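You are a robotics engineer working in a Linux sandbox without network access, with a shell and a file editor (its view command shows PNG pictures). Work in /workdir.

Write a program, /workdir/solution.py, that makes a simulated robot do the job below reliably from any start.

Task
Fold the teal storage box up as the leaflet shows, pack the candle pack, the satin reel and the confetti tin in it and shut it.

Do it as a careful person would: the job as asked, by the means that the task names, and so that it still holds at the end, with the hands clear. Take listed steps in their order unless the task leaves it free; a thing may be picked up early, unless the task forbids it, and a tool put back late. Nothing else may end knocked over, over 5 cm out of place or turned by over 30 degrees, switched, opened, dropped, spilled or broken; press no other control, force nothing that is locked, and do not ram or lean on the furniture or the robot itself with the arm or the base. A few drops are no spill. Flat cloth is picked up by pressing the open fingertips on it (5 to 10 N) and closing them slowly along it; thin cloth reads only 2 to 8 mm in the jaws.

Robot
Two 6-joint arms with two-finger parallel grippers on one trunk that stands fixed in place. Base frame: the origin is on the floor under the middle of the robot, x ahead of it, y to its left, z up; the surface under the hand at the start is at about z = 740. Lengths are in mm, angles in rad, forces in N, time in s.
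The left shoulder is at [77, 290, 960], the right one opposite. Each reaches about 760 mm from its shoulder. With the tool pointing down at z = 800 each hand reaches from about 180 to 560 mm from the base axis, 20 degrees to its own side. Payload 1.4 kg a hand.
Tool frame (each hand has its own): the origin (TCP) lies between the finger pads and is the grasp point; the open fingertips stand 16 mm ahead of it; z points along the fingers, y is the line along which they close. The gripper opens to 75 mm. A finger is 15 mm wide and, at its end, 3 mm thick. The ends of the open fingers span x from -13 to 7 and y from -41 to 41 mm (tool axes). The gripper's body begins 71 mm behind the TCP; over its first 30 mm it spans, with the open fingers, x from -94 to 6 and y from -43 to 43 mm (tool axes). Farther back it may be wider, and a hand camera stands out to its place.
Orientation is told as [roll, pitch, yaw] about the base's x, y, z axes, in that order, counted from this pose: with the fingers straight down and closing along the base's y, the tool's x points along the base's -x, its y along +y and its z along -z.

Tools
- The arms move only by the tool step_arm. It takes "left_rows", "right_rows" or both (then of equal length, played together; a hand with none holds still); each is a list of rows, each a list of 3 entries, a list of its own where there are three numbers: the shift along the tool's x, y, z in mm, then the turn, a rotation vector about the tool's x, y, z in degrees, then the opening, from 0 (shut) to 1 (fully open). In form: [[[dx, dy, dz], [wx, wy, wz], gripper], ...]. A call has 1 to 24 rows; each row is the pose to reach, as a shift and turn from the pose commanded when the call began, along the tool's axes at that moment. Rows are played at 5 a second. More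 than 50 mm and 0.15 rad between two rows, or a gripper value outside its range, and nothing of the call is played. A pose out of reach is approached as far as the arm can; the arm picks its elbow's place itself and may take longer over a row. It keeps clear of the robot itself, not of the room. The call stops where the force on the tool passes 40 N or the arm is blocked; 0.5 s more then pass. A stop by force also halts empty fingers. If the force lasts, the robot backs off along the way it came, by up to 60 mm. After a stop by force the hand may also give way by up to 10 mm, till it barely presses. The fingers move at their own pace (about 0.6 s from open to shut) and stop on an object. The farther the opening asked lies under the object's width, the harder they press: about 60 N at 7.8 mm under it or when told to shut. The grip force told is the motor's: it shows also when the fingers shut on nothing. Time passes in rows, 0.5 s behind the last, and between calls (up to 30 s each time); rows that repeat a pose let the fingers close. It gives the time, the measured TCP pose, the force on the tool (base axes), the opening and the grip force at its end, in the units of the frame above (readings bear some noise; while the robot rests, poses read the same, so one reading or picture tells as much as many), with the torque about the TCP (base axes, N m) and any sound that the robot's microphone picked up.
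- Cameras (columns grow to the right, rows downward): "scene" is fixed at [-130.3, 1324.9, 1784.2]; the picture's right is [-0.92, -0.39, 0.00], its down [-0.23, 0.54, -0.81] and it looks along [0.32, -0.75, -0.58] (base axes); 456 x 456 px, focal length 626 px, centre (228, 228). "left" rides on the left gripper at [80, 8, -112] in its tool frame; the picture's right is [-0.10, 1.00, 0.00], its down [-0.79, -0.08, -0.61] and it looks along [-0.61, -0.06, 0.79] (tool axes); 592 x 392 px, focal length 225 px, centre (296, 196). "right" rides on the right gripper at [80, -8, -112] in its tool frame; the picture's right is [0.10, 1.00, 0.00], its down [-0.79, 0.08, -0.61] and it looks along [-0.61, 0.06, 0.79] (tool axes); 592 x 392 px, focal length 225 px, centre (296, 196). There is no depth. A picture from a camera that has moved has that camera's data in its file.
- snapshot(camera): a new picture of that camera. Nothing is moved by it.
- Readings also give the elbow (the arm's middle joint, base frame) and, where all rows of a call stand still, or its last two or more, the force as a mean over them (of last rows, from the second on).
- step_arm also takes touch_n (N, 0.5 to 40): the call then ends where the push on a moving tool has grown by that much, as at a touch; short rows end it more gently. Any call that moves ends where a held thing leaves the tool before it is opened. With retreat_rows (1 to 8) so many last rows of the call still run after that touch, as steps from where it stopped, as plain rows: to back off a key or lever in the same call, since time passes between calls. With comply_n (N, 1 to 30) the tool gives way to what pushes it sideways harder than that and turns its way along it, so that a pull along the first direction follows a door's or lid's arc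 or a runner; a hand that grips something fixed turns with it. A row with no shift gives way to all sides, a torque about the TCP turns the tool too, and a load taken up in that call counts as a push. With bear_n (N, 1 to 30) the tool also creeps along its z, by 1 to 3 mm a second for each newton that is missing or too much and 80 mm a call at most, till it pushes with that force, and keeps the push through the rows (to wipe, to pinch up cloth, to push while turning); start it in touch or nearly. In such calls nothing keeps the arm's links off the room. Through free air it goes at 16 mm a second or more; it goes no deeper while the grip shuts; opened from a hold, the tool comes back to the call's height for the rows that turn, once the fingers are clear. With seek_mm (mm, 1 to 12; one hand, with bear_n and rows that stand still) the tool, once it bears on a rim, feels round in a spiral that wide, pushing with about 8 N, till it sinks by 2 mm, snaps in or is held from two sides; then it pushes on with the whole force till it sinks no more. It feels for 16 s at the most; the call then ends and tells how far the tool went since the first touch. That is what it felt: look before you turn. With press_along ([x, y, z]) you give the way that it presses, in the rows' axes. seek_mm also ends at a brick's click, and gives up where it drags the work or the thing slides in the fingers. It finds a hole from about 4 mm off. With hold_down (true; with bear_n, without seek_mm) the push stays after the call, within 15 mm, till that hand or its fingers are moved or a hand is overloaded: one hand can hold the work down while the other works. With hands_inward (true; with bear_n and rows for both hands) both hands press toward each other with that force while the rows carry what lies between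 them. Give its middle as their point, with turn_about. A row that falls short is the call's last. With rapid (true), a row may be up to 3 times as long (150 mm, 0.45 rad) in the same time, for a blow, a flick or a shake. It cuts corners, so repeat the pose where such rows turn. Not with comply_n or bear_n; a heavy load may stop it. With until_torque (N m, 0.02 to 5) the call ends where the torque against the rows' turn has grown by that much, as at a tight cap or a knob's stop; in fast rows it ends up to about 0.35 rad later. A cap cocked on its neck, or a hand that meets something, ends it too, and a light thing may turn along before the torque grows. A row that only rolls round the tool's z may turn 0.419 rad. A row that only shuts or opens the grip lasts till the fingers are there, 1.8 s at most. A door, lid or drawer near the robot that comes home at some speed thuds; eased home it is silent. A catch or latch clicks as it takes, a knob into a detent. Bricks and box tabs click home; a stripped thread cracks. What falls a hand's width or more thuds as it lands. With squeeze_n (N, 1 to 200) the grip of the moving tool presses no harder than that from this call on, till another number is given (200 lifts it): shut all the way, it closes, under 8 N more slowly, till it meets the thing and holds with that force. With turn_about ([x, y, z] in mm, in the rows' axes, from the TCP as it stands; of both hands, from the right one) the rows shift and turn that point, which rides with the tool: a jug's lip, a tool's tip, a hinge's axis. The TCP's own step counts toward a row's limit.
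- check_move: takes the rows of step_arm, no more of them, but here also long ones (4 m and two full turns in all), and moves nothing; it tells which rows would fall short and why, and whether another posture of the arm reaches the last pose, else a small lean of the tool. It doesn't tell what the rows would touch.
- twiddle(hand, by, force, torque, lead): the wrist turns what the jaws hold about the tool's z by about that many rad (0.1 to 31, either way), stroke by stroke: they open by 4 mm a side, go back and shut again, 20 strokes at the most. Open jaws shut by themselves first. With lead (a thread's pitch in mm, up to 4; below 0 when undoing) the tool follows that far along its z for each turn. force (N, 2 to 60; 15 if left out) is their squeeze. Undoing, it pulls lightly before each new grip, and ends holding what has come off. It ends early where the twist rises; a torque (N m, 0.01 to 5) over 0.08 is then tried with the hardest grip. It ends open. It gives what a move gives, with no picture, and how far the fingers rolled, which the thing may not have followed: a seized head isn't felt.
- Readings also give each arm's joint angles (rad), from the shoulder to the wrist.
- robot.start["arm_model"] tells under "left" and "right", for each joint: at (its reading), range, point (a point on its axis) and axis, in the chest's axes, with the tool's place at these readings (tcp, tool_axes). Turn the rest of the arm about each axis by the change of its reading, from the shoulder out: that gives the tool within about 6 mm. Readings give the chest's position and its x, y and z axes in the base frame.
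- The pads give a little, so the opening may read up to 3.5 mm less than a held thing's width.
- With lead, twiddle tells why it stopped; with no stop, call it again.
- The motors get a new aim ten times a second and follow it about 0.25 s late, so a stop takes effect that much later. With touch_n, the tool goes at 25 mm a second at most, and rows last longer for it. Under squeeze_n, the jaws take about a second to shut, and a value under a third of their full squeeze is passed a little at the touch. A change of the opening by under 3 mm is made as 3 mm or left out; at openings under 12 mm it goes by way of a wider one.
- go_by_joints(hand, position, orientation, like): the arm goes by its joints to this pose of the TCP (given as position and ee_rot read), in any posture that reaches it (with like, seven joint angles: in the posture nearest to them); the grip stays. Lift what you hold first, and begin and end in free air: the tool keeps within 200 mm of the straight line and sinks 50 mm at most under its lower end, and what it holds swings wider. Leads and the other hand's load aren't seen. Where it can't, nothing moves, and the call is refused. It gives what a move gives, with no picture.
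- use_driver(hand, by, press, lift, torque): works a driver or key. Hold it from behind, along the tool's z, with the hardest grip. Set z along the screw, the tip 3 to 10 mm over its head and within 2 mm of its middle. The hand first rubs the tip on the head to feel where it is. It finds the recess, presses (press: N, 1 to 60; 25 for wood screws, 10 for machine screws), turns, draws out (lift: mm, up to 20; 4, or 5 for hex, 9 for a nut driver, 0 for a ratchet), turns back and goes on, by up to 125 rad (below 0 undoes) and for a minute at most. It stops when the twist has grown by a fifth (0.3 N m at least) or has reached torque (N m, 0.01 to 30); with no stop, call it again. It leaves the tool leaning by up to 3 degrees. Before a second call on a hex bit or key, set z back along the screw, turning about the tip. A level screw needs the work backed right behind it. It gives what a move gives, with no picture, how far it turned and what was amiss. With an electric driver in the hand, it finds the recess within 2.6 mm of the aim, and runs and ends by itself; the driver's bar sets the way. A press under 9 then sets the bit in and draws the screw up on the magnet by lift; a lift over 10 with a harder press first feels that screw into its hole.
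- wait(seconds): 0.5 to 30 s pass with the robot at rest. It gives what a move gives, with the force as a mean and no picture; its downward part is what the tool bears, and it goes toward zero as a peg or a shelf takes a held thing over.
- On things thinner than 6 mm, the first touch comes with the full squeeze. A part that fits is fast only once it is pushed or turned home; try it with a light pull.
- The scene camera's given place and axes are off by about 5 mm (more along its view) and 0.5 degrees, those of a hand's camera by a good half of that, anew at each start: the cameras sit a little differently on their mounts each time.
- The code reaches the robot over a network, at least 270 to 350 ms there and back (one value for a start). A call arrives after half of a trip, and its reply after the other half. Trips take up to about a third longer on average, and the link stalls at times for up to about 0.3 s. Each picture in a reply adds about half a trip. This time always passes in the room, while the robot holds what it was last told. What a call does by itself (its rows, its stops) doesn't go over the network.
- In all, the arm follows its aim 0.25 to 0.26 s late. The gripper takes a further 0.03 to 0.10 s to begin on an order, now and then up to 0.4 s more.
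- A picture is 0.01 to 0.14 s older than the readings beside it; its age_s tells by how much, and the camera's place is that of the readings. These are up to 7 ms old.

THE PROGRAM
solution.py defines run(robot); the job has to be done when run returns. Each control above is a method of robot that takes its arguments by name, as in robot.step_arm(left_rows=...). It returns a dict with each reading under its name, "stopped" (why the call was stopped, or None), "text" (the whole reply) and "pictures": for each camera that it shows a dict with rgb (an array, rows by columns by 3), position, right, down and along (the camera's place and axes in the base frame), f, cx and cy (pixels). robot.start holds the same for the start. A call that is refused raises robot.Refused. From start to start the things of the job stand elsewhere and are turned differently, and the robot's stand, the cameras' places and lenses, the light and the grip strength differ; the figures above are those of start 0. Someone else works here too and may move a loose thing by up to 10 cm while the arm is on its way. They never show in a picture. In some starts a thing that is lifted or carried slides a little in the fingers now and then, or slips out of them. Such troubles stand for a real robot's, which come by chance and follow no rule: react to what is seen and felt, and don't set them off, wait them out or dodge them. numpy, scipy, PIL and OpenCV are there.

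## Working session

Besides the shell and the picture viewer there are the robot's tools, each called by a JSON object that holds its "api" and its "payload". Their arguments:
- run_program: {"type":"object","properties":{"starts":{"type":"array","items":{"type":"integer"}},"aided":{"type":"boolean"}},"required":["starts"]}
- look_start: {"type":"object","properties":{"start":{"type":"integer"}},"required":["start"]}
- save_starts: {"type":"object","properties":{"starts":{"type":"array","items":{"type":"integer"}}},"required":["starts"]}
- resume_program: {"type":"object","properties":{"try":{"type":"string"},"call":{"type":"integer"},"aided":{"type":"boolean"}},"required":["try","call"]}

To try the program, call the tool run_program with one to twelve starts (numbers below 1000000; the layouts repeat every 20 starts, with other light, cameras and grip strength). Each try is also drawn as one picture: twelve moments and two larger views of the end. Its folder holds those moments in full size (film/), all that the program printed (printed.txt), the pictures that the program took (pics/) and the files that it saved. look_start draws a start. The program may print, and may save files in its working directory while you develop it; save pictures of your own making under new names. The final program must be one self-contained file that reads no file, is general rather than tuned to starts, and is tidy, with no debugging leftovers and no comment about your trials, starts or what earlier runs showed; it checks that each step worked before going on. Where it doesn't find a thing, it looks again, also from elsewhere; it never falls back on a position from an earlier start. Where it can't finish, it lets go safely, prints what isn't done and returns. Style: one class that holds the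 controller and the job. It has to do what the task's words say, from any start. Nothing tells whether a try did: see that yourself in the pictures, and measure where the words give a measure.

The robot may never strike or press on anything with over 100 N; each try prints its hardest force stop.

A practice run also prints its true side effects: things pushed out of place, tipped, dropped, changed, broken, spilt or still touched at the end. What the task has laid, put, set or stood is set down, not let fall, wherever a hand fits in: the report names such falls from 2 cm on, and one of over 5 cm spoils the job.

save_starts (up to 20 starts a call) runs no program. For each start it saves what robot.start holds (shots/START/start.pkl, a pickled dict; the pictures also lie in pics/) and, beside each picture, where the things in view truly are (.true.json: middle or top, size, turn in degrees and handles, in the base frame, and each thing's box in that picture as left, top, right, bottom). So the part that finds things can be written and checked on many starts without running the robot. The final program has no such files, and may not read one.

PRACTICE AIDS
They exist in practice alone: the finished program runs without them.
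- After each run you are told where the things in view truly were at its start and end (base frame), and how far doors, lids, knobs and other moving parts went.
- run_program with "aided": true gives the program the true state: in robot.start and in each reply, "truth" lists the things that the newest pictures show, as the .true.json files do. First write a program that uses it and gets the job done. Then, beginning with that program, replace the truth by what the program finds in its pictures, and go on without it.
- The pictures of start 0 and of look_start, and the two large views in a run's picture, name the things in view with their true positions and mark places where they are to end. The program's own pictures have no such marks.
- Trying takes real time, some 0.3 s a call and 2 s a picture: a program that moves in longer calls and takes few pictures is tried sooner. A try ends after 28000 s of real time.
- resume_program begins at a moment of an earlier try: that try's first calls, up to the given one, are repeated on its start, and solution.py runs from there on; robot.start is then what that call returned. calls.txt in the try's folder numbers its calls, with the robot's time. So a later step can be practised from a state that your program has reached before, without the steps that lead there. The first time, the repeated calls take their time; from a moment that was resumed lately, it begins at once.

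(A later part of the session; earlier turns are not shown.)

```bash
cd /workdir; cat parts/00_head.py parts/10_geom.py parts/20_arm.py
```

```text
"""Fold the teal mailer box, pack the three goods in it and shut it.

Lengths are in mm. A hand's pose is that of the point midway between its fingertips. The box frame has
its origin under the middle of the base, x to the right, y toward the lid and z up.
"""
import re

import cv2
import numpy as np
from scipy.optimize import least_squares
from scipy.spatial.transform import Rotation


class BoxPacker:
    """The controller and the job."""

    HANDS = ("left", "right")
    SIDE = {"left": -1, "right": 1}
    JOINTS = [0, 1, 3, 4, 5, 6]
    FINGERS_DOWN = np.diag([-1.0, 1.0, -1.0])
    TIP = 16.0
    FULL_GAP = 75.0
    TABLE = 740.0
    CARD = 2.8
    FLOOR = 743.5
    # Torque of a crease (N mm) per mm of its length and degree that it would spring back.
    CREASE_STIFFNESS = 0.023
    # Cross-sections of a finger: place along it, reach of its sloping back, thickness.
    FINGER = ((0, -5, 1.8), (-29, -24, 6.8), (-68, -50, 24), (-82, -62, 25))
    # Stretches of a finger's outline as its camera sees it: ends, number of samples, outward side.
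    FINGER_OUTLINE = (((6, 2.3, -4), (6.5, 6.3, -25), 8, (0, 1, 0)), ((6.5, 9.1, -34), (6.5, 20.1, -60), 8, (0, 1, 0)),
                      ((5.2, 0.3, -1.2), (5.2, 1.3, -1.2), 3, (0, 0, 1)), ((-10, 0, -8), (-32, 0, -39), 8, (0, -1, 0)))
    # How far friction lets each joint trail its command (rad); refined while moving.
    STICTION = (0.0035, 0.012, 0.007, 0.0075, 0.0075, 0.006)
    STIFFNESS = np.array([75, 75, 75, 11, 10, 10]) * 1000.0
    # Attitudes of the hand (see `grip`) at the start and at the end of folding each ear.
    EAR_ATTITUDES = {
        "right front ear": ((180, 44, 180), (180, 44, 180)), "right back ear": ((212, 50, 155), (212, 50, 155)),
        "left front ear": ((15, 35, 25), (3, 37, 0)), "left back ear": ((85, 57, 10), (90, 53, 68))}
    # The coloured part of each good, its place in the box and how far the hand leans to put it there.
    GOODS = {
        "confetti tin": {"colour": (255, 0.3), "oblong": False, "half size": 24, "heights": (14, 20), "slot": (30, 27), "lean": 43},
        "satin reel": {"colour": (336, 0.3), "oblong": False, "half size": 20.5, "heights": (5, 20), "slot": (30, -24), "lean": 20},
        "candle pack": {"colour": (53, 0.4), "oblong": True, "half size": (25, 40), "heights": (0, 18), "slot": (-30, 2), "lean": 36}}
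    COMPASS = np.array([(np.cos(a), np.sin(a)) for a in np.arange(32) * np.pi / 16])

    # The estimated state: per arm its mounting, joint zeros, camera mount and a local remainder,
    # then the pose of the box and its crease angles.
    ARM_STATE = {"left": slice(0, 24), "right": slice(24, 48)}
    BOX_STATE = slice(48, 54)
    CREASE_STATE = 53
    ARM_SIGMA = [10, 10, 6, .006, .015, .003, .015, .015, .015, .05, .05, .06,
                 3, 3, 4, .005, .005, .005, 1, 1, 1, .003, .003, .003]

    def __init__(self, robot):
        self.robot = robot
        self.reading = robot.start
        self.build_arms(robot.start)
        self.build_blank()
        self.state = np.zeros(self.CREASE_STATE + len(self.panels))
        self.cov = np.diag(np.square(self.ARM_SIGMA * 2 + [0] * (len(self.state) - 48))).astype(float)
        self.gap = {h: self.FULL_GAP for h in self.HANDS}
        self.commanded = {h: self.read_pose(h) for h in self.HANDS}
        self.aim = {h: self.joints(h) for h in self.HANDS}
        self.push = {h: np.zeros(3) for h in self.HANDS}
        self.drag = {h: np.zeros(6) for h in self.HANDS}
        self.stiction = {h: np.array(self.STICTION) for h in self.HANDS}
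        self.droop = {h: np.zeros(6) for h in self.HANDS}
        self.seen_at = {h: self.joints(h) for h in self.HANDS}
        self.holding = {}
        self.clicks = 0

    # ------------------------------------------------------------------ geometry

    @staticmethod
    def rot(vector):
        return cv2.Rodrigues(np.array(vector, float))[0]

    @staticmethod
    def rotvec(matrix):
        return Rotation.from_matrix(matrix[:3, :3]).as_rotvec()

    @staticmethod
    def frame(axes=np.eye(3), origin=(0, 0, 0)):
        pose = np.eye(4)
        pose[:3, :3], pose[:3, 3] = axes, origin
        return pose

    def inverse(self, pose):
        return self.frame(pose[:3, :3].T, -pose[:3, :3].T @ pose[:3, 3])

    def about(self, vector, point):
        axes = self.rot(vector)
        return self.frame(axes, point - axes @ point)

    def shift(self, x=0.0, y=0.0, z=0.0):
        return self.frame(origin=(x, y, z))

    @staticmethod
    def apply(pose, points):
        return np.asarray(points, float) @ pose[:3, :3].T + pose[:3, 3]

    def twist(self, start, end):
        """Shift and turn, in the outer axes, that take one pose to another."""
        return np.r_[end[:3, 3] - start[:3, 3], self.rotvec(end[:3, :3] @ start[:3, :3].T)]

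    def between(self, start, end, part):
        step = self.twist(start, end) * part
        return self.frame(self.rot(step[3:]) @ start[:3, :3], start[:3, 3] + step[:3])

    def grip(self, point, facing, lean=0.0, toward=None):
        """Hand pose at a point: the camera looks toward the compass angle `facing`, and the fingers
        are swung from straight down by `lean` toward the compass angle `toward` (degrees)."""
        way = np.radians(facing if toward is None else toward)
        swing = self.rot(np.radians(lean) * np.array([np.sin(way), -np.cos(way), 0]))
        return self.frame(swing @ self.rot([0, 0, np.radians(facing)]) @ self.FINGERS_DOWN, point)

    # ------------------------------------------------------------------ arms

    def build_arms(self, start):
        self.chain, self.mount = {}, {}
        chest = self.frame(np.array(start["chest axes"]).T, start["chest position"])
        for hand in self.HANDS:
            model = start["arm_model"][hand]
            axes = np.array(model["axis"])[self.JOINTS] @ chest[:3, :3].T
            tool = Rotation.from_matrix(chest[:3, :3] @ np.array(model["tool_axes"]).T).as_matrix()
            self.chain[hand] = {
                "at": np.array(model["at"])[self.JOINTS],
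                "range": np.array(model["range"])[self.JOINTS],
                "points": self.apply(chest, model["point"])[self.JOINTS],
                "axes": axes / np.linalg.norm(axes, axis=1, keepdims=True),
                "tip": self.frame(tool, self.apply(chest, model["tcp"])) @ self.shift(z=self.TIP)}
            self.mount[hand] = self.inverse(self.read_pose(hand)) @ self.told_camera(start["pictures"][hand])

    def read_pose(self, hand):
        axes = Rotation.from_euler("xyz", self.reading[hand + "_ee_rot"]).as_matrix() @ self.FINGERS_DOWN
        return self.frame(axes, self.reading[hand + "_position"]) @ self.shift(z=self.TIP)

    def links(self, hand, joints):
        """The hand's pose as the motors tell it, and the points and axes of the joints."""
        chain, pose = self.chain[hand], np.eye(4)
        points, axes = np.empty((6, 3)), np.empty((6, 3))
        for i in range(6):
            points[i], axes[i] = self.apply(pose, chain["points"][i]), pose[:3, :3] @ chain["axes"][i]
            pose = pose @ self.about(chain["axes"][i] * (joints[i] - chain["at"][i]), chain["points"][i])
        return pose @ chain["tip"], points, axes

    def solve_joints(self, hand, goal, joints, margin=0.0):
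        """Joint angles for a pose as the motors tell it, and how far they miss it."""
        weights = np.array([1, 1, 1, 200, 200, 200.0])
        low, high = self.chain[hand]["range"].T
        for _ in range(25):
            pose, points, axes = self.links(hand, joints)
            error = self.twist(pose, goal) * weights
            if np.linalg.norm(error) < 0.05:
                break
            jac = np.vstack([np.cross(axes, pose[:3, 3] - points).T, axes.T]) * weights[:, None]
            step = np.linalg.solve(jac.T @ jac + 20 * np.eye(6), jac.T @ error)
            joints = np.clip(joints + step * min(1, 0.5 / np.abs(step).max()), low + margin, high - margin)
        return joints, np.linalg.norm(error)

    def joints(self, hand):
        told = np.array(self.reading[hand + "_joint angles"])[self.JOINTS]
        return self.solve_joints(hand, self.read_pose(hand), told)[0]

    def true_pose(self, hand, joints, errors=None):
        """Where the hand truly is at these joint readings, by the arm's estimated errors."""
        errors = self.state[self.ARM_STATE[hand]] if errors is None else errors
        pose = self.about(errors[3:6], self.chain[hand]["points"][0]) @ self.links(hand, joints + errors[6:12])[0]
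        return self.frame(self.rot(errors[21:24]) @ pose[:3, :3], pose[:3, 3] + errors[:3] + errors[18:21])

    def reach(self, hand, pose, joints=None):
        """Joint readings that truly put the hand at a pose of the box frame, and the miss."""
        errors, pose = self.state[self.ARM_STATE[hand]], self.box() @ pose
        pose = self.frame(self.rot(-errors[21:24]) @ pose[:3, :3], pose[:3, 3] - errors[:3] - errors[18:21])
        pose = self.about(-errors[3:6], self.chain[hand]["points"][0]) @ pose
        joints = self.aim[hand] if joints is None else joints
        joints, miss = self.solve_joints(hand, pose, joints + errors[6:12], margin=-0.15)
        low, high = self.chain[hand]["range"].T
        allowed = np.clip(joints - errors[6:12], low + 0.03, high - 0.03)
        return allowed, miss + 200 * np.abs(allowed + errors[6:12] - joints).sum()

    def where(self, hand):
        """The hand's present pose in the box frame."""
        return self.inverse(self.box()) @ self.true_pose(hand, self.joints(hand))

    def aimed(self, hand):
        """The pose in the box frame that the hand was last sent to."""
        return self.inverse(self.box()) @ self.true_pose(hand, self.aim[hand])

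    def yielding(self, hand, joints, force):
        """How far the joints give way when the fingertips push with a force of the box frame."""
        pose, points, axes = self.links(hand, joints)
        return np.cross(axes, pose[:3, 3] - points) @ (self.box()[:3, :3] @ force) / self.STIFFNESS

    def play(self, tracks, **options):
        """Play lists of (joint angles, finger gap, force), leading each joint by its friction and load."""
        orders = []
        for row in zip(*tracks.values()):
            order = {}
            for hand, (joints, gap, force) in zip(tracks, row):
                self.drag[hand] = np.clip(self.drag[hand] + (joints - self.aim[hand]) / 0.002, -1, 1)
                self.aim[hand], self.gap[hand], self.push[hand] = joints, gap, force
                lead = self.drag[hand] * self.stiction[hand] + self.droop[hand] + self.yielding(hand, joints, force)
                order[hand] = (self.links(hand, joints + lead)[0], gap)
            orders.append(order)
        while orders:
            orders = orders[self.step(orders[:24], options):]

    def step(self, orders, options):
        """One call of step_arm through commanded poses and gaps; gives how many of them are done."""
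        to_tcp, rows, owners = self.shift(z=-self.TIP), {hand + "_rows": [] for hand in orders[0]}, []
        origins = {hand: self.inverse(self.commanded[hand] @ to_tcp) for hand in orders[0]}
        for number, order in enumerate(orders, 1):
            steps = [np.linalg.norm(self.twist(self.commanded[h], order[h][0]).reshape(2, 3), axis=1) for h in order]
            count = int(np.max(np.divide(steps, (46, 0.145)))) + 1
            if len(owners) + count > 24:
                break
            owners += [number] * count
            for hand, (pose, gap) in order.items():
                for part in np.arange(1, count + 1) / count:
                    row = origins[hand] @ self.between(self.commanded[hand], pose, part) @ to_tcp
                    rows[hand + "_rows"].append([row[:3, 3].tolist(), np.degrees(self.rotvec(row)).tolist(),
                                                 float(np.clip(gap / self.FULL_GAP, 0, 1))])
                self.commanded[hand] = pose
        self.reading = self.robot.step_arm(**rows, **options)
        self.clicks += "".join(re.findall(r"heard: (.*)", self.reading["text"])).count("click")
        trouble = self.reading["stopped"] or ("out of reach" in self.reading["text"] and "out of reach")
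        if not trouble:
            return owners[-1]
        self.commanded.update({hand: self.read_pose(hand) for hand in origins})
        if "left the tool" in trouble:
            row = re.search(r"row (\d+)", trouble)
            return owners[min(int(row[1]), len(owners)) - 1 if row else -1] - 1
        for hand in origins:
            self.aim[hand], self.push[hand] = self.joints(hand), np.zeros(3)
        raise RuntimeError(f"a move fell short: {trouble}")

    def move(self, speed=60.0, dwell=0, options=None, **paths):
        """Lead one or both hands through poses of the box frame; a finger gap and a force may go with each."""
        paths = {h: p if isinstance(p, list) else [p] for h, p in paths.items()}
        last = {h: (self.aimed(h), self.gap[h], self.push[h], self.aim[h]) for h in paths}
        tracks = {h: [] for h in paths}
        for leg in zip(*paths.values()):
            goals, count = {}, 1
            for hand, goal in zip(paths, leg):
                goal = goal if isinstance(goal, tuple) else (goal,)
                pose, gap, force = goals[hand] = goal + (None, last[hand][1], np.zeros(3))[len(goal):]
                step, strain = self.twist(last[hand][0], pose), np.linalg.norm((force - last[hand][2]) * (1, 1, 0.3))
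                length = max(np.linalg.norm(step[:3]) + 3 * strain, abs(gap - last[hand][1]) / 2)
                turn = np.linalg.norm(step[3:]) + 0.02 * strain
                count = max(count, int(np.ceil(max(5 * length / speed, turn / min(0.11, speed / 500)))))
            for hand, (pose, gap, force) in goals.items():
                start, start_gap, start_force, joints = last[hand]
                for part in np.arange(1, count + 1) / count:
                    joints, miss = self.reach(hand, self.between(start, pose, part), joints)
                    if miss > 3:
                        raise RuntimeError(f"the {hand} hand cannot reach {pose[:3, 3].round()}")
                    tracks[hand].append((joints, start_gap + part * (gap - start_gap), start_force + part * (force - start_force)))
                last[hand] = (pose, gap, np.array(force, float), joints)
        self.play({h: t + t[-1:] * dwell for h, t in tracks.items()}, **(options or {}))

    def learn_friction(self, hand):
        """After a move through free air, adapt the lead to how far the joints stopped short."""
        short = np.clip(self.aim[hand] - self.joints(hand), -0.008, 0.008) * (np.abs(self.drag[hand]) == 1)
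        self.stiction[hand] = np.clip(self.stiction[hand] + 0.12 * short * self.drag[hand], 0.002, 0.025)
        self.droop[hand] = self.droop[hand] + 0.12 * short

    def settle(self, hand, tolerance=1.3, tries=3):
        """Nudge the joints that friction has left off their aim."""
        for _ in range(tries):
            if np.linalg.norm(self.twist(self.where(hand), self.aimed(hand))[:3]) < tolerance:
                return
            short = self.aim[hand] - self.joints(hand)
            self.drag[hand] = np.where(np.abs(short) > 0.003, np.sign(short), self.drag[hand])
            droop = self.droop[hand]
            self.droop[hand] = droop + 0.5 * short
            self.play({hand: [(self.aim[hand], self.gap[hand], self.push[hand])]})
            self.droop[hand] = droop
```

```bash
cd /workdir; cat parts/30_blank.py parts/40_see.py
```

```text
    # ------------------------------------------------------------------ the blank

    def build_blank(self):
        """Panels as (parent, outward direction, distance of the crease, outline), and points on their edges."""
        def mirrored(outline):
            return [(-x, y) for x, y in outline[::-1]]

        def whole(half):
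            return half + mirrored(half)

        def arc(x, y, radius, start, end):
            return [(x + radius * np.cos(a), y + radius * np.sin(a)) for a in np.radians(np.linspace(start, end, 5))]

        ear = [(90, 59.8), (141, 59.8), (145, 63.8), (145, 100), (119, 114.2), (90, 116)]
        self.panels = {
            "base": (None, None, None, whole([(93.5, -56.5), (93.5, 56.5)])),
            "front": ("base", (0, -1), 56.5, whole(arc(0, -117.3, 11, 90, 0) + [(90, -117.3), (90, -56.5)])),
            "back": ("base", (0, 1), 56.5, whole([(90, 56.5), (90, 117.7)])),
            "lid": ("back", (0, 1), 117.7, whole([(82, 117.7), (82, 228)])),
            "tuck": ("lid", (0, 1), 228, whole([(78.6, 228)] + arc(58, 263.6, 20.6, 0, 90)))}
        sides = {
            "front ear": ("front", 90, [(x, -y) for x, y in ear[::-1]]),
            "back ear": ("back", 90, ear),
            "outer": ("base", 93.5, [(93.5, -58), (154.5, -58), (154.5, 58), (93.5, 58)]),
            "top": ("outer", 154.5, [(154.5, -54.5), (161.3, -54.3), (161.3, 54.3), (154.5, 54.5)]),
            "inner": ("top", 161.3, [(161.3, -54.3), (223.2, -51), (223.2, 51), (161.3, 54.3)]),
            "wing": ("lid", 82, [(82, 120.5), (92, 122.7), (105, 129.2), (118, 141.3), (129, 155.6),
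                                 (136.6, 169), (136.6, 204), (82, 223)])}
        for side, sign in (("right ", 1), ("left ", -1)):
            for name, (parent, crease, outline) in sides.items():
                self.panels[side + name] = (side + parent if parent in sides else parent, (sign, 0), crease,
                                            outline if sign > 0 else mirrored(outline))
        self.index = {name: i for i, name in enumerate(self.panels)}
        self.carried = np.eye(len(self.panels), dtype=bool)
        self.plan = np.full((900, 1000), -1, np.int8)
        self.hinge_axes, self.hinge_points = np.zeros((2, len(self.panels), 3))
        for i, (parent, outward, crease, outline) in enumerate(self.panels.values()):
            cv2.fillPoly(self.plan, [np.round((np.array(outline) + (250, 140)) * 32).astype(np.int32)], i, shift=4)
            if parent:
                self.carried[i] |= self.carried[self.index[parent]]
                self.hinge_axes[i, :2], self.hinge_points[i, :2] = (outward[1], -outward[0]), np.multiply(outward, crease)
        loops = [(i, panel[3], False) for i, panel in enumerate(self.panels.values())]
        for x in (-87.6, 87.6):
            for y in (-30, 30):
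                loops.append((0, [(x - 2.4, y - 11.7), (x - 2.4, y + 11.7), (x + 2.4, y + 11.7), (x + 2.4, y - 11.7)], True))
        rim = []
        for owner, outline, is_slot in loops:
            for start, end in zip(np.array(outline), np.roll(outline, -1, axis=0)):
                length = np.linalg.norm(end - start)
                count = int(length / 4)
                for part in (np.arange(count) + 0.5) / max(count, 1):
                    point, normal = start + part * (end - start), (end - start)[::-1] * (1, -1) / length
                    beyond = -1 if is_slot else self.panel_at(point + 0.8 * normal)
                    if beyond < owner:
                        rim.append([*point, *normal, owner, beyond])
        rim = np.array(rim)
        self.rim_points, self.rim_normals = rim[:, :2], rim[:, 2:4]
        self.rim_owner, self.rim_beyond = rim[:, 4].astype(int), rim[:, 5].astype(int)

    def panel_at(self, points):
        columns = np.clip(np.round((points[..., 0] + 250) * 2), 0, 999).astype(int)
        rows = np.clip(np.round((points[..., 1] + 140) * 2), 0, 899).astype(int)
        return self.plan[rows, columns]

    def box(self, state=None):
        place = (self.state if state is None else state)[self.BOX_STATE]
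        return self.frame(self.rot([place[3], place[4], 0]) @ self.rot([0, 0, place[5]]), place[:3])

    def angle(self, name):
        return np.degrees(self.state[self.CREASE_STATE + self.index[name]])

    def panel_frames(self, state=None):
        """For each panel, the move from the flat blank's middle plane to its place in the box frame."""
        angles = (self.state if state is None else state)[self.CREASE_STATE:]
        frames = [self.shift(z=self.CARD / 2)]
        for i, panel in list(enumerate(self.panels.values()))[1:]:
            frames.append(frames[self.index[panel[0]]] @ self.about(self.hinge_axes[i] * angles[i], self.hinge_points[i]))
        return np.array(frames)

    def visible_rim(self, frames, eye):
        """Edge points that show from an eye: their numbers, places, outward normals and tangents."""
        axes = frames[self.rim_owner, :3, :3]
        points = np.einsum("nij,nj->ni", axes[:, :, :2], self.rim_points) + frames[self.rim_owner, :3, 3]
        normals = np.einsum("nij,nj->ni", axes[:, :, :2], self.rim_normals)
        tangents = np.cross(axes[:, :, 2], normals)
        views = (eye - points) / np.linalg.norm(eye - points, axis=1, keepdims=True)
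        facing = (views * axes[:, :, 2]).sum(1)
        across = np.cross(tangents, views)
        across *= (np.sign((across * normals).sum(1)) / (np.linalg.norm(across, axis=1) + 1e-9))[:, None]
        onward = np.einsum("nij,nj->ni", frames[self.rim_beyond, :3, :2], self.rim_normals)
        cut = self.rim_beyond < 0
        shown = (np.abs(facing) > 0.12) & (cut | ((onward * across).sum(1) < -0.1))
        points = points + np.where(cut[:, None], axes[:, :, 2] * np.sign(facing)[:, None], across) * self.CARD / 2
        for i, frame in enumerate(frames):
            local_eye, local = (eye - frame[:3, 3]) @ frame[:3, :3], (points - frame[:3, 3]) @ frame[:3, :3]
            behind = np.flatnonzero(shown & (local[:, 2] * local_eye[2] < 0) & (self.rim_owner != i) & (self.rim_beyond != i))
            hits = local_eye + (local[behind] - local_eye) * (local_eye[2] / (local_eye[2] - local[behind, 2:]))
            shown[behind[self.panel_at(hits) == i]] = False
        return np.flatnonzero(shown), points[shown], across[shown], tangents[shown]

    # ------------------------------------------------------------------ seeing

    def told_camera(self, picture):
        axes = np.array([picture["right"], picture["down"], picture["along"]]).T
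        return self.frame(Rotation.from_matrix(axes).as_matrix(), picture["position"])

    def lens(self, hand, errors=None):
        """The camera's true pose on its hand."""
        errors = self.state[self.ARM_STATE[hand]] if errors is None else errors
        mount = self.mount[hand]
        return self.frame(self.rot(errors[15:18]) @ mount[:3, :3], mount[:3, 3] + errors[12:15])

    def camera(self, view, errors=None):
        return self.true_pose(view["hand"], view["joints"], errors) @ self.lens(view["hand"], errors)

    @staticmethod
    def project(view, points):
        return points[..., :2] / np.maximum(points[..., 2:], 1.0) * view["f"] + (view["cx"] - 0.5, view["cy"] - 0.5)

    def hand_solids(self, gap, margin=0.0):
        """Corner points of convex solids that make up a hand, in its own frame."""
        solids = []
        for sign in (-1, 1):
            for pair in zip(self.FINGER, self.FINGER[1:]):
                solids.append([(x, sign * y, z + margin * (z == 0)) for z, back, thick in pair
                               for x in (back - margin, 6.5 + margin) for y in (gap / 2 - margin, gap / 2 + thick + margin)])
        solids.append([(x, y, z) for x in (-94, 6.5 + margin) for y in (-45 - margin, 45 + margin) for z in (-76 + margin, -100)])
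        solids.append([(x, y, z) for x in (-78, -10) for y in (-34, 34) for z in (-100, -230)])
        return np.array(solids, float)

    def take_view(self, hand, picture=None):
        """A hand camera's picture with its tealness and a mask of where the hands hide the scene."""
        view = dict(picture or self.robot.snapshot(camera=hand)["pictures"][hand], hand=hand)
        told = self.told_camera(view) @ self.inverse(self.mount[hand])
        view["joints"] = self.solve_joints(hand, told, self.joints(hand))[0]
        red, green, blue = cv2.split(cv2.GaussianBlur(view["rgb"].astype(np.float32), (0, 0), 0.7))
        view["teal"] = np.minimum((green + blue) / 2, green * 1.04) - red
        view["purity"] = view["teal"] / (green + 12) * (blue < 1.25 * green + 4)
        view["hidden"] = np.zeros(red.shape, np.float32)
        to_camera = self.inverse(self.camera(view))
        for other in self.HANDS:
            pose = self.inverse(self.lens(hand)) if other == hand else to_camera @ self.true_pose(other, self.joints(other))
            for solid in self.apply(pose, self.hand_solids(self.reading[other + "_finger_gap"], 2.5)):
                if solid[:, 2].max() > 20 and (other == hand or solid[:, 2].min() > 5):
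                    corners = self.project(view, solid[solid[:, 2] > 5])
                    cv2.fillConvexPoly(view["hidden"], cv2.convexHull(corners.round().astype(np.int32)), 1.0)
        view["hidden"][int(1.6 * view["cy"]):, int(0.45 * view["cx"]):int(1.55 * view["cx"])] = 1
        return view

    def edge_model(self, view, state):
        """The edge points that a view should show in a state, with their pixels and outward directions."""
        frames = self.panel_frames(state)
        eye = self.inverse(self.box(state)) @ self.camera(view, state[self.ARM_STATE[view["hand"]]])
        numbers, points, across, tangents = self.visible_rim(frames, eye[:3, 3])
        to_camera = self.inverse(eye)
        local = self.apply(to_camera, points)
        pixels = self.project(view, local)
        keep = (local[:, 2] > 25) & (np.abs(pixels - (view["cx"], view["cy"])) < (view["cx"] - 3, view["cy"] - 3)).all(1)
        keep[keep] = view["hidden"][pixels[keep, 1].astype(int), pixels[keep, 0].astype(int)] == 0
        pixels, local = pixels[keep], local[keep]
        normals = (self.project(view, local + tangents[keep] @ eye[:3, :3]) - pixels)[:, ::-1] * (1, -1)
        normals /= np.linalg.norm(normals, axis=1, keepdims=True) + 1e-9
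        outward = ((self.project(view, local + across[keep] @ eye[:3, :3]) - pixels) * normals).sum(1)
        return {"numbers": numbers[keep], "points": points[keep], "local": local, "pixels": pixels,
                "normals": normals * np.sign(outward)[:, None], "scale": np.abs(outward), "frames": frames, "eye": eye}

    @staticmethod
    def find_edges(view, model, windows):
        """Along each normal, the offset of the likeliest step down from teal, and whether there is one."""
        count = len(model["pixels"])
        if not count:
            return np.zeros(0), np.zeros(0, bool)
        windows = np.broadcast_to(windows, count)[:, None]
        half = np.ceil(windows.max()) + 2.5
        offsets = np.arange(-half, half + 0.1, 0.5)
        grid = (model["pixels"][:, None] + model["normals"][:, None] * offsets[:, None]).astype(np.float32)
        teal, purity, hidden = (cv2.remap(view[key], grid, None, cv2.INTER_LINEAR, borderValue=border)
                                for key, border in (("teal", 0), ("purity", 0), ("hidden", 1)))
        offsets, slope = offsets[4:-4], teal[:, 2:-6] - teal[:, 6:-2]
        drop = (teal[:, 1:-7] - np.minimum(teal[:, 6:-2], teal[:, 7:-1])) / np.maximum(teal[:, 1:-7], 18)
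        valid = (purity[:, :-8] > 0.22) & (hidden[:, :-8] + hidden[:, 8:] == 0) & (drop > 0.35) & (np.abs(offsets) <= windows)
        valid[:, 1:-1] &= (slope[:, 1:-1] >= slope[:, 2:]) & (slope[:, 1:-1] >= slope[:, :-2])
        merit = valid * np.minimum(drop, 0.7) * np.exp(-0.8 * (offsets / windows) ** 2)
        best, rows = np.clip(merit.argmax(1), 1, len(offsets) - 2), np.arange(count)
        before, at, after = slope[rows, best - 1], slope[rows, best], slope[rows, best + 1]
        return offsets[best] + 0.25 * np.clip((before - after) / (before - 2 * at + after + 1e-6), -1, 1), merit[rows, best] > 0

    def edge_jacobian(self, view, state, model):
        """How each edge point moves along its normal in the picture with each part of the state."""
        local, normals, arm = model["local"], model["normals"], self.ARM_STATE[view["hand"]]
        pull = np.c_[normals, -(normals * local[:, :2]).sum(1) / local[:, 2]] * view["f"] / local[:, 2:]
        camera, box = self.camera(view, state[arm]), self.box(state)
        if "twists" not in view:
            view["twists"] = np.array([self.twist(camera, self.camera(view, state[arm] + step)) / 1e-5
                                       for step in np.eye(24) * 1e-5]).T
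        jac = np.zeros((len(local), len(state)))
        in_room, in_box = pull @ camera[:3, :3].T, pull @ model["eye"][:3, :3].T
        jac[:, arm] = -np.c_[in_room, np.cross(local @ camera[:3, :3].T, in_room)] @ view["twists"]
        jac[:, self.BOX_STATE] = np.c_[in_room, np.cross(model["points"] @ box[:3, :3].T, in_room)]
        for i, frame in list(enumerate(model["frames"]))[1:]:
            moved = self.carried[self.rim_owner[model["numbers"]], i]
            lever = model["points"][moved] - self.apply(frame, self.hinge_points[i])
            jac[moved, self.CREASE_STATE + i] = np.cross(lever, in_box[moved]) @ frame[:3, :3] @ self.hinge_axes[i]
        return jac

    def fit(self, views, state, widths=(24, 16, 10, 6, 4, 3, 2, 2)):
        """Pull a state onto the edges seen, held by the present estimate; gives it and its covariance."""
        cov = self.cov
        for width in widths:
            parts = []
            for view in views:
                model = self.edge_model(view, state)
                jac = self.edge_jacobian(view, state, model)
                slack = 1.2 + 0.6 * model["scale"]
                windows = np.maximum(np.minimum(2.5 * np.sqrt(((jac @ self.cov) * jac).sum(1)) + slack, width), slack)
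                offsets, found = self.find_edges(view, model, windows)
                parts.append(np.c_[jac, offsets, windows, np.hypot(1.0, 1.2 * model["scale"])][found])
            parts = np.vstack(parts)
            jac, (offsets, windows, sigmas) = parts[:, :-3], parts[:, -3:].T
            offsets = offsets + jac @ (state - self.state)
            change = state - self.state
            for spread in (1.0, 0.6, 0.4, 0.4):
                weights = 1 / (1 + ((offsets - jac @ change) / (spread * windows)) ** 2) ** 2 / (sigmas ** 2 + (windows / 5) ** 2)
                cov = np.linalg.solve(np.eye(len(state)) + self.cov @ (jac.T * weights) @ jac, self.cov)
                change = cov @ (jac.T * weights) @ offsets
            state = self.state + change
        return state, (cov + cov.T) / 2

    def support(self, view, state=None, panels=None, slack=1.5):
        """How many of the edge points due in a view are found there, and how many are due."""
        model = self.edge_model(view, self.state if state is None else state)
        found = self.find_edges(view, model, slack + 0.5 * model["scale"])[1]
        if panels:
            found = found[np.isin(self.rim_owner[model["numbers"]], [self.index[p] for p in panels])]
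        return int(found.sum()), len(found)

    def age(self, view):
        """The local part of an arm's error fades as the arm moves on."""
        hand = view["hand"]
        kept = 0.9 * np.exp(-np.linalg.norm(view["joints"] - self.seen_at[hand]) / 0.3)
        local = np.arange(self.ARM_STATE[hand].stop - 6, self.ARM_STATE[hand].stop)
        self.state[local] *= kept
        self.cov[local] *= kept
        self.cov[:, local] *= kept
        self.cov[local, local] += (1 - kept ** 2) * np.square(self.ARM_SIGMA[-6:])
        self.seen_at[hand] = view["joints"]

    def expect(self, name, degrees, spread):
        """Start a crease's estimate afresh."""
        i = self.CREASE_STATE + self.index[name]
        self.cov[i], self.cov[:, i] = 0, 0
        self.state[i], self.cov[i, i] = np.radians(degrees), np.radians(spread) ** 2

    def disturb(self, slide, lift=0.0):
        """Allow that the box has slid or tipped by about so many mm."""
        self.cov[self.BOX_STATE, self.BOX_STATE] += np.diag(np.square([slide, slide, lift, lift / 80, lift / 80, slide / 120]))

    def look(self, *hands):
        views = [self.take_view(hand) for hand in hands]
        for view in views:
            self.age(view)
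        self.state, self.cov = self.fit(views, self.state)
        return views

    def overhead(self, view, image, height, cell):
        """An image laid out on a level plane, rows along x from 100 and columns along y from -500."""
        x, y = np.meshgrid(np.arange(100, 800, cell), np.arange(-500, 600, cell), indexing="ij")
        local = self.apply(self.inverse(self.camera(view)), np.stack([x, y, np.full(x.shape, height)], -1))
        return cv2.remap(image, self.project(view, local).astype(np.float32), None, cv2.INTER_LINEAR) * (local[..., 2] > 20)

    def locate_blank(self, view):
        """Search the table for the flat blank's outline and fit it; tells whether it is there."""
        cell, size = 5.0, 125
        vote = np.where(view["purity"] > 0.25, 1, -1).astype(np.float32) * (1 - view["hidden"])
        table = np.pad(self.overhead(view, vote, self.TABLE + self.CARD, cell), size // 2).astype(np.float32)
        x, y = (np.indices((size, size)) - size // 2) * cell
        best = (-np.inf,)
        for yaw in np.radians(np.arange(-270, 90, 4)):
            shape = self.panel_at(np.stack([x * np.cos(yaw) + y * np.sin(yaw), y * np.cos(yaw) - x * np.sin(yaw)], -1)) >= 0
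            shape = shape.astype(np.float32)
            merit = cv2.matchTemplate(table, 2 * shape - cv2.dilate(shape, np.ones((7, 7))), cv2.TM_CCORR)
            _, top, _, (column, row) = cv2.minMaxLoc(merit)
            best = max(best, (top, 100 + row * cell, -500 + column * cell, yaw))
        self.state[self.BOX_STATE] = (best[1], best[2], self.TABLE, 0, 0, best[3])
        self.disturb(20)
        state, cov = self.fit([view], self.state)
        found, due = self.support(view, state)
        if found < max(80, 0.5 * due):
            return False
        self.state, self.cov = state, cov
        return True
```

```bash
cd /workdir; cat parts/45_lens.py parts/50_hold.py parts/60_walls.py
```

```text
    def fit_lens(self, view):
        """Refine where the camera sits on its hand from the outline of the open fingers."""
        hand = view["hand"]
        half = self.reading[hand + "_finger_gap"] / 2
        points, tangents, outward = [], [], []
        for sign in (-1, 1):
            for start, end, count, side in self.FINGER_OUTLINE:
                line = (np.linspace(start, end, count) + (0, half, 0)) * (1, sign, 1)
                points += list(line)
                tangents += [(line[-1] - line[0]) * 0.01] * count
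                outward += [np.multiply(side, (1, sign, 1))] * count
        points = np.array(points)
        light = cv2.GaussianBlur(view["rgb"][..., 1].astype(np.float32), (0, 0), 0.7)
        arm = self.ARM_STATE[hand]
        state = self.state
        for width in (14, 10, 6, 4, 2, 2):
            lens = self.lens(hand, state[arm])
            pixels, ahead, beside = (self.project(view, self.apply(self.inverse(lens), points + step))
                                     for step in (0, tangents, outward))
            normals = (ahead - pixels)[:, ::-1] * (1, -1)
            normals *= (np.sign(((beside - pixels) * normals).sum(1)) / np.linalg.norm(normals, axis=1))[:, None]
            offsets = np.arange(-width - 1, width + 1.1, 0.25)
            grid = (pixels[:, None] + normals[:, None] * offsets[:, None]).astype(np.float32)
            profile = cv2.remap(light, grid, None, cv2.INTER_CUBIC)
            rise = profile[:, 8:] - profile[:, :-8]
            contrast = rise / (profile[:, :-8] + 10)
            contrast[:, 1:-1] *= (rise[:, 1:-1] >= rise[:, 2:]) & (rise[:, 1:-1] >= rise[:, :-2])
            jac = np.zeros((len(points), len(state)))
            for i in range(12, 18):
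                nudged = self.inverse(self.lens(hand, state[arm] + np.eye(24)[i] * 1e-4))
                jac[:, arm.start + i] = ((self.project(view, self.apply(nudged, points)) - pixels) * normals).sum(1) / 1e-4
            change = state - self.state
            seen = offsets[5 + contrast[:, 1:-1].argmax(1)] + jac @ change
            for spread in (1.0, 0.5, 0.3):
                weights = (contrast[:, 1:-1].max(1) > 0.12) / (1 + ((seen - jac @ change) / (spread * width)) ** 2) ** 2
                cov = np.linalg.solve(np.eye(len(state)) + self.cov @ (jac.T * weights) @ jac, self.cov)
                change = cov @ (jac.T * weights) @ seen
            state = self.state + change
        if (weights > 0.3).mean() < 0.65:
            return False
        self.state, self.cov = state, (cov + cov.T) / 2
        return True


    # ------------------------------------------------------------------ handling card

    @staticmethod
    def sprung(degrees):
        """The angle that a crease springs back to from the farthest it was folded."""
        return max(0.0, 0.6 * degrees - 8, degrees - 60.5)

    def folded(self, angles):
        """The present state with some creases at other angles."""
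        state = self.state.copy()
        for name, degrees in angles.items():
            state[self.CREASE_STATE + self.index[name]] = np.radians(degrees)
        return state

    def swing(self, name, degrees):
        """The move that folds a panel by so much more about its crease."""
        i = self.index[name]
        frame = self.panel_frames()[i]
        return self.about(frame[:3, :3] @ self.hinge_axes[i] * np.radians(degrees), self.apply(frame, self.hinge_points[i]))

    def place(self, x, y, yaw=-90.0, height=0.0, tilt=0.0, roll=0.0):
        """A state of the box: over the table by a height, its front raised by a tilt and its right side by a roll."""
        lean = self.rot([0, 0, np.radians(yaw)]) @ np.radians([-tilt, -roll, 0])
        return np.array([x, y, self.TABLE + height, lean[0], lean[1], np.radians(yaw)])

    def askew(self):
        """By how many degrees the box is turned from lying square to the robot."""
        return np.degrees(self.state[self.BOX_STATE][5]) + 90

    def lies_flat(self):
        """Take it that the box lies on the table."""
        level = self.BOX_STATE.start + np.arange(2, 5)
        self.state[level], self.cov[level], self.cov[:, level] = (self.TABLE, 0, 0), 0, 0

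    def reachable(self, hand, pose):
        return self.reach(hand, pose)[1] < 1

    def gap_now(self, hand):
        return self.reading[hand + "_finger_gap"]

    def pause(self, hand, rows=2):
        self.play({hand: [(self.aim[hand], self.gap[hand], self.push[hand])] * rows})

    def await_jaws(self, hand):
        """Wait until the fingers have come to rest; gives their gap."""
        for _ in range(8):
            before = self.gap_now(hand)
            self.pause(hand)
            if abs(self.gap_now(hand) - before) < 0.5:
                break
        return self.gap_now(hand)

    def holds_card(self, hand):
        return 0.8 < self.gap_now(hand) < 11

    def on_panel(self, hand, joints, state):
        """The pose of a hand as seen from the panel that it holds."""
        panel = self.box(state) @ self.panel_frames(state)[self.index[self.holding[hand]]]
        return self.inverse(panel) @ self.true_pose(hand, joints, state[self.ARM_STATE[hand]])

    def feel(self, hand, held=None):
        """Correct the estimate by a held panel: it lies in the plane of the pads, and stays where it was gripped."""
        joints = self.joints(hand)

        def misfit(state):
            pose = self.on_panel(hand, joints, state)
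            slip = [] if held is None else self.twist(held, pose)[[0, 1, 5]] / (2, 2, 0.03)
            return np.r_[pose[2, [0, 2, 3]] / (0.025, 0.04, 1.5), slip]

        error = misfit(self.state)
        jac = np.array([misfit(self.state + step) - error for step in np.eye(len(self.state)) * 1e-4]).T / 1e-4
        gain = self.cov @ jac.T @ np.linalg.inv(jac @ self.cov @ jac.T + np.eye(len(error)))
        self.state, self.cov = self.state - gain @ error, self.cov - gain @ jac @ self.cov

    def grasp(self, hand, name, degrees):
        """Make sure that the shut fingers hold a panel, which then stands at about this angle."""
        self.await_jaws(hand)
        if not self.holds_card(hand):
            raise RuntimeError(f"the {hand} hand missed the {name} panel")
        self.holding[hand] = name
        self.expect(name, degrees, 6)
        self.disturb(8)
        self.feel(hand)

    def reshape(self, place=None, angles=None, press=None):
        """With the hands that hold panels, bring the box to a place and creases to angles; each may press down."""
        start, goal = self.state.copy(), self.folded(angles or {})
        goal[self.BOX_STATE] = start[self.BOX_STATE] if place is None else place
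        states = np.linspace(start, goal, int(np.abs(goal - start)[self.CREASE_STATE:].max() / 0.2) + 2)[1:]
        held = {hand: self.on_panel(hand, self.joints(hand), start) for hand in self.holding}
        self.move(60, 1, **{hand: [(self.inverse(self.box()) @ self.box(state) @ self.panel_frames(state)[self.index[name]] @ held[hand],
                                    0, np.array([0, 0, -(press or {}).get(hand, 0.0)])) for state in states]
                            for hand, name in self.holding.items()})
        self.state = goal
        for name in self.holding.values():
            self.expect(name, self.angle(name), 5)
        self.disturb(8, 8)
        if goal[self.BOX_STATE][2] == self.TABLE:
            self.lies_flat()
        for hand, name in self.holding.items():
            if not self.holds_card(hand):
                raise RuntimeError(f"the {name} panel slipped from the {hand} hand")
            self.feel(hand, held[hand])

    def let_go(self, hand, gap=40.0, back=45.0):
        pose = self.where(hand)
        self.holding.pop(hand, None)
        self.move(80, **{hand: [(pose, gap), pose, pose @ self.shift(z=-back)]})

    def pin(self, hand, pose):
        """Press the shut fingertips on a part that lies on the table."""
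        self.move(120, **{hand: (self.shift(z=20) @ pose, 0)})
        self.move(40, **{hand: [pose, (pose, 0, np.array([0, 0, -7.0]))]})

    def home(self, *hands):
        """Take hands to where they overlook the box."""
        spots = {"left": self.grip((-130, -50, 150), 30, 8), "right": self.grip((275, -20, 130), 172, 25)}
        squared = self.frame(self.rot([0, 0, -np.radians(self.askew())]))
        self.move(170, 1, **{hand: (squared @ spots[hand], self.FULL_GAP) for hand in hands})

    # ------------------------------------------------------------------ front and back wall

    def pinch_front(self):
        """Take the front wall between its edge and its crease and tilt it up; it keeps part of that."""
        start = self.angle("front")
        tilt, press, squeeze = (-2.5, np.array([0, 0, -20.0]), 14) if start < 4 else (0, np.array([0, 0, -11.0]), 8)
        inner = 13 - 61 * np.cos(np.radians(start))

        def rolled(degrees, gap, z=1.5):
            return self.grip((-55, inner, z), 0, -degrees, 90) @ self.shift(y=-gap / 2)

        self.move(120, left=[(rolled(tilt, 75, z), 75) for z in (60, 24)])
        self.look("left")
        self.move(30, left=[rolled(tilt, 75, -1), (rolled(tilt, 75, 0), 75, press)])
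        self.move(60, 3, {"squeeze_n": squeeze}, left=(rolled(tilt, 68, 0), 0, press))
        gap = self.await_jaws("left")
        inner, roll = self.where("left")[1, 3] + gap / 2, 0
        if gap > 48:
            roll = max(a for a in range(12, 50, 3) if self.reachable("left", rolled(a + 4, gap)))
            self.move(45, left=[(rolled(a, gap), 0, press) for a in np.linspace(0, roll, 4)[1:]])
        held = self.gap_now("left") > 40
        self.move(50, 0, {"squeeze_n": 200}, left=[(rolled(roll, gap + 10, 10), gap + 10),
                                                    (rolled(0.7 * roll, 60, 16), 75), rolled(0, 60, 60)])
        self.expect("front", max(start, self.sprung(start + roll)) if held else start, 6)
        self.disturb(6)
        self.look("left", "right")

    def front_grip(self, hand, degrees, lean=25.0, x=45.0, height=35.0):
        """Hand pose that holds the front wall flat between the pads when it stands at an angle."""
        side = self.SIDE[hand]
        return self.swing("front", degrees - 90) @ self.grip((x * side, -56.5, 1.4 + height), 90 + 90 * side, lean)

    def scoop_front(self):
        """Slip a finger under the raised edge of the front wall and shut the hand on it, while the other pins the blank."""
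        start, end = np.radians([self.angle("front"), 68])
        held = self.front_grip("left", 68, 0, 40, 61 - min(61 * np.sin(start), 26))
        to_edge = 61 * np.array([0, np.cos(end) - np.cos(start), np.sin(start) - np.sin(end)])
        inward = np.array([0, np.sin(end), np.cos(end)])

        def around(gap, clear, above=0):
            return self.shift(*(to_edge + inward * (gap / 2 - clear) + (0, 0, above))) @ held, gap

        self.pin("right", self.grip((150, 20, 2), 175 - self.askew(), 35))
        self.move(120, left=[around(66, 24, 50), around(66, 20, 25)])
        self.look("left")
        self.move(40, left=[around(58, 10, 2), around(48, 3), around(36, 1)])
        self.move(45, 3, left=(held, 0))
        self.grasp("left", "front", 65)
        self.move(60, right=self.shift(z=25) @ self.aimed("right"))
        self.home("right")

    def raise_front(self):
        for _ in range(6):
            if self.angle("front") < 10:
                self.pinch_front()
        self.scoop_front()
        self.look("left", "right")
        self.reshape(self.place(385, 155), {"front": 90})
        self.look("left", "right")
        held, start = self.where("left"), self.angle("front")
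        top = max(a for a in range(100, 130, 4) if self.reachable("left", self.swing("front", a + 3 - start) @ held))
        self.reshape(angles={"front": top}, press={"left": 2})
        self.look("left", "right")
        self.reshape(angles={"front": self.sprung(top - 5)})
        self.look("left", "right")

    def raise_back(self):
        """With the blank held up by its front wall, take the back wall by its right ear and fold it well over."""
        rest = self.angle("front")
        self.reshape(self.place(370, 160, -100, 88, 8), {"front": rest - 10})
        self.look("left", "right")
        held = self.swing("back", 38 - 90) @ self.grip((124, 56.5, 30), 180, 68)
        around = self.frame(held[:3, :3], self.apply(self.swing("back", self.angle("back") - 38), held[:3, 3]))
        self.move(140, right=[(self.shift(110, 0, 50) @ around, 44), self.shift(45, 10) @ around])
        self.look("right")
        self.move(50, 3, right=[around, (around, 32), (held, 0)])
        self.disturb(0, 4)
        self.grasp("right", "back", 36)
        self.look("left", "right")
        self.reshape(self.place(375, 160, -95, 80, 14), {"back": 90}, {"left": -1.5, "right": 1.5})
        self.look("left", "right")
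        self.reshape(self.place(385, 160, -88, 85, 18), {"back": 149, "front": rest - 12}, {"left": -2, "right": 2})
        self.look("left", "right")
        self.reshape(self.place(385, 160, -90, 70, 0), {"back": 84, "front": rest - 6})
        self.look("left", "right")
        self.let_go("right")
        self.reshape(self.place(385, 160), {"front": 90})
        self.home("right")
        self.expect("back", 84, 8)
        self.look("left", "right")
```

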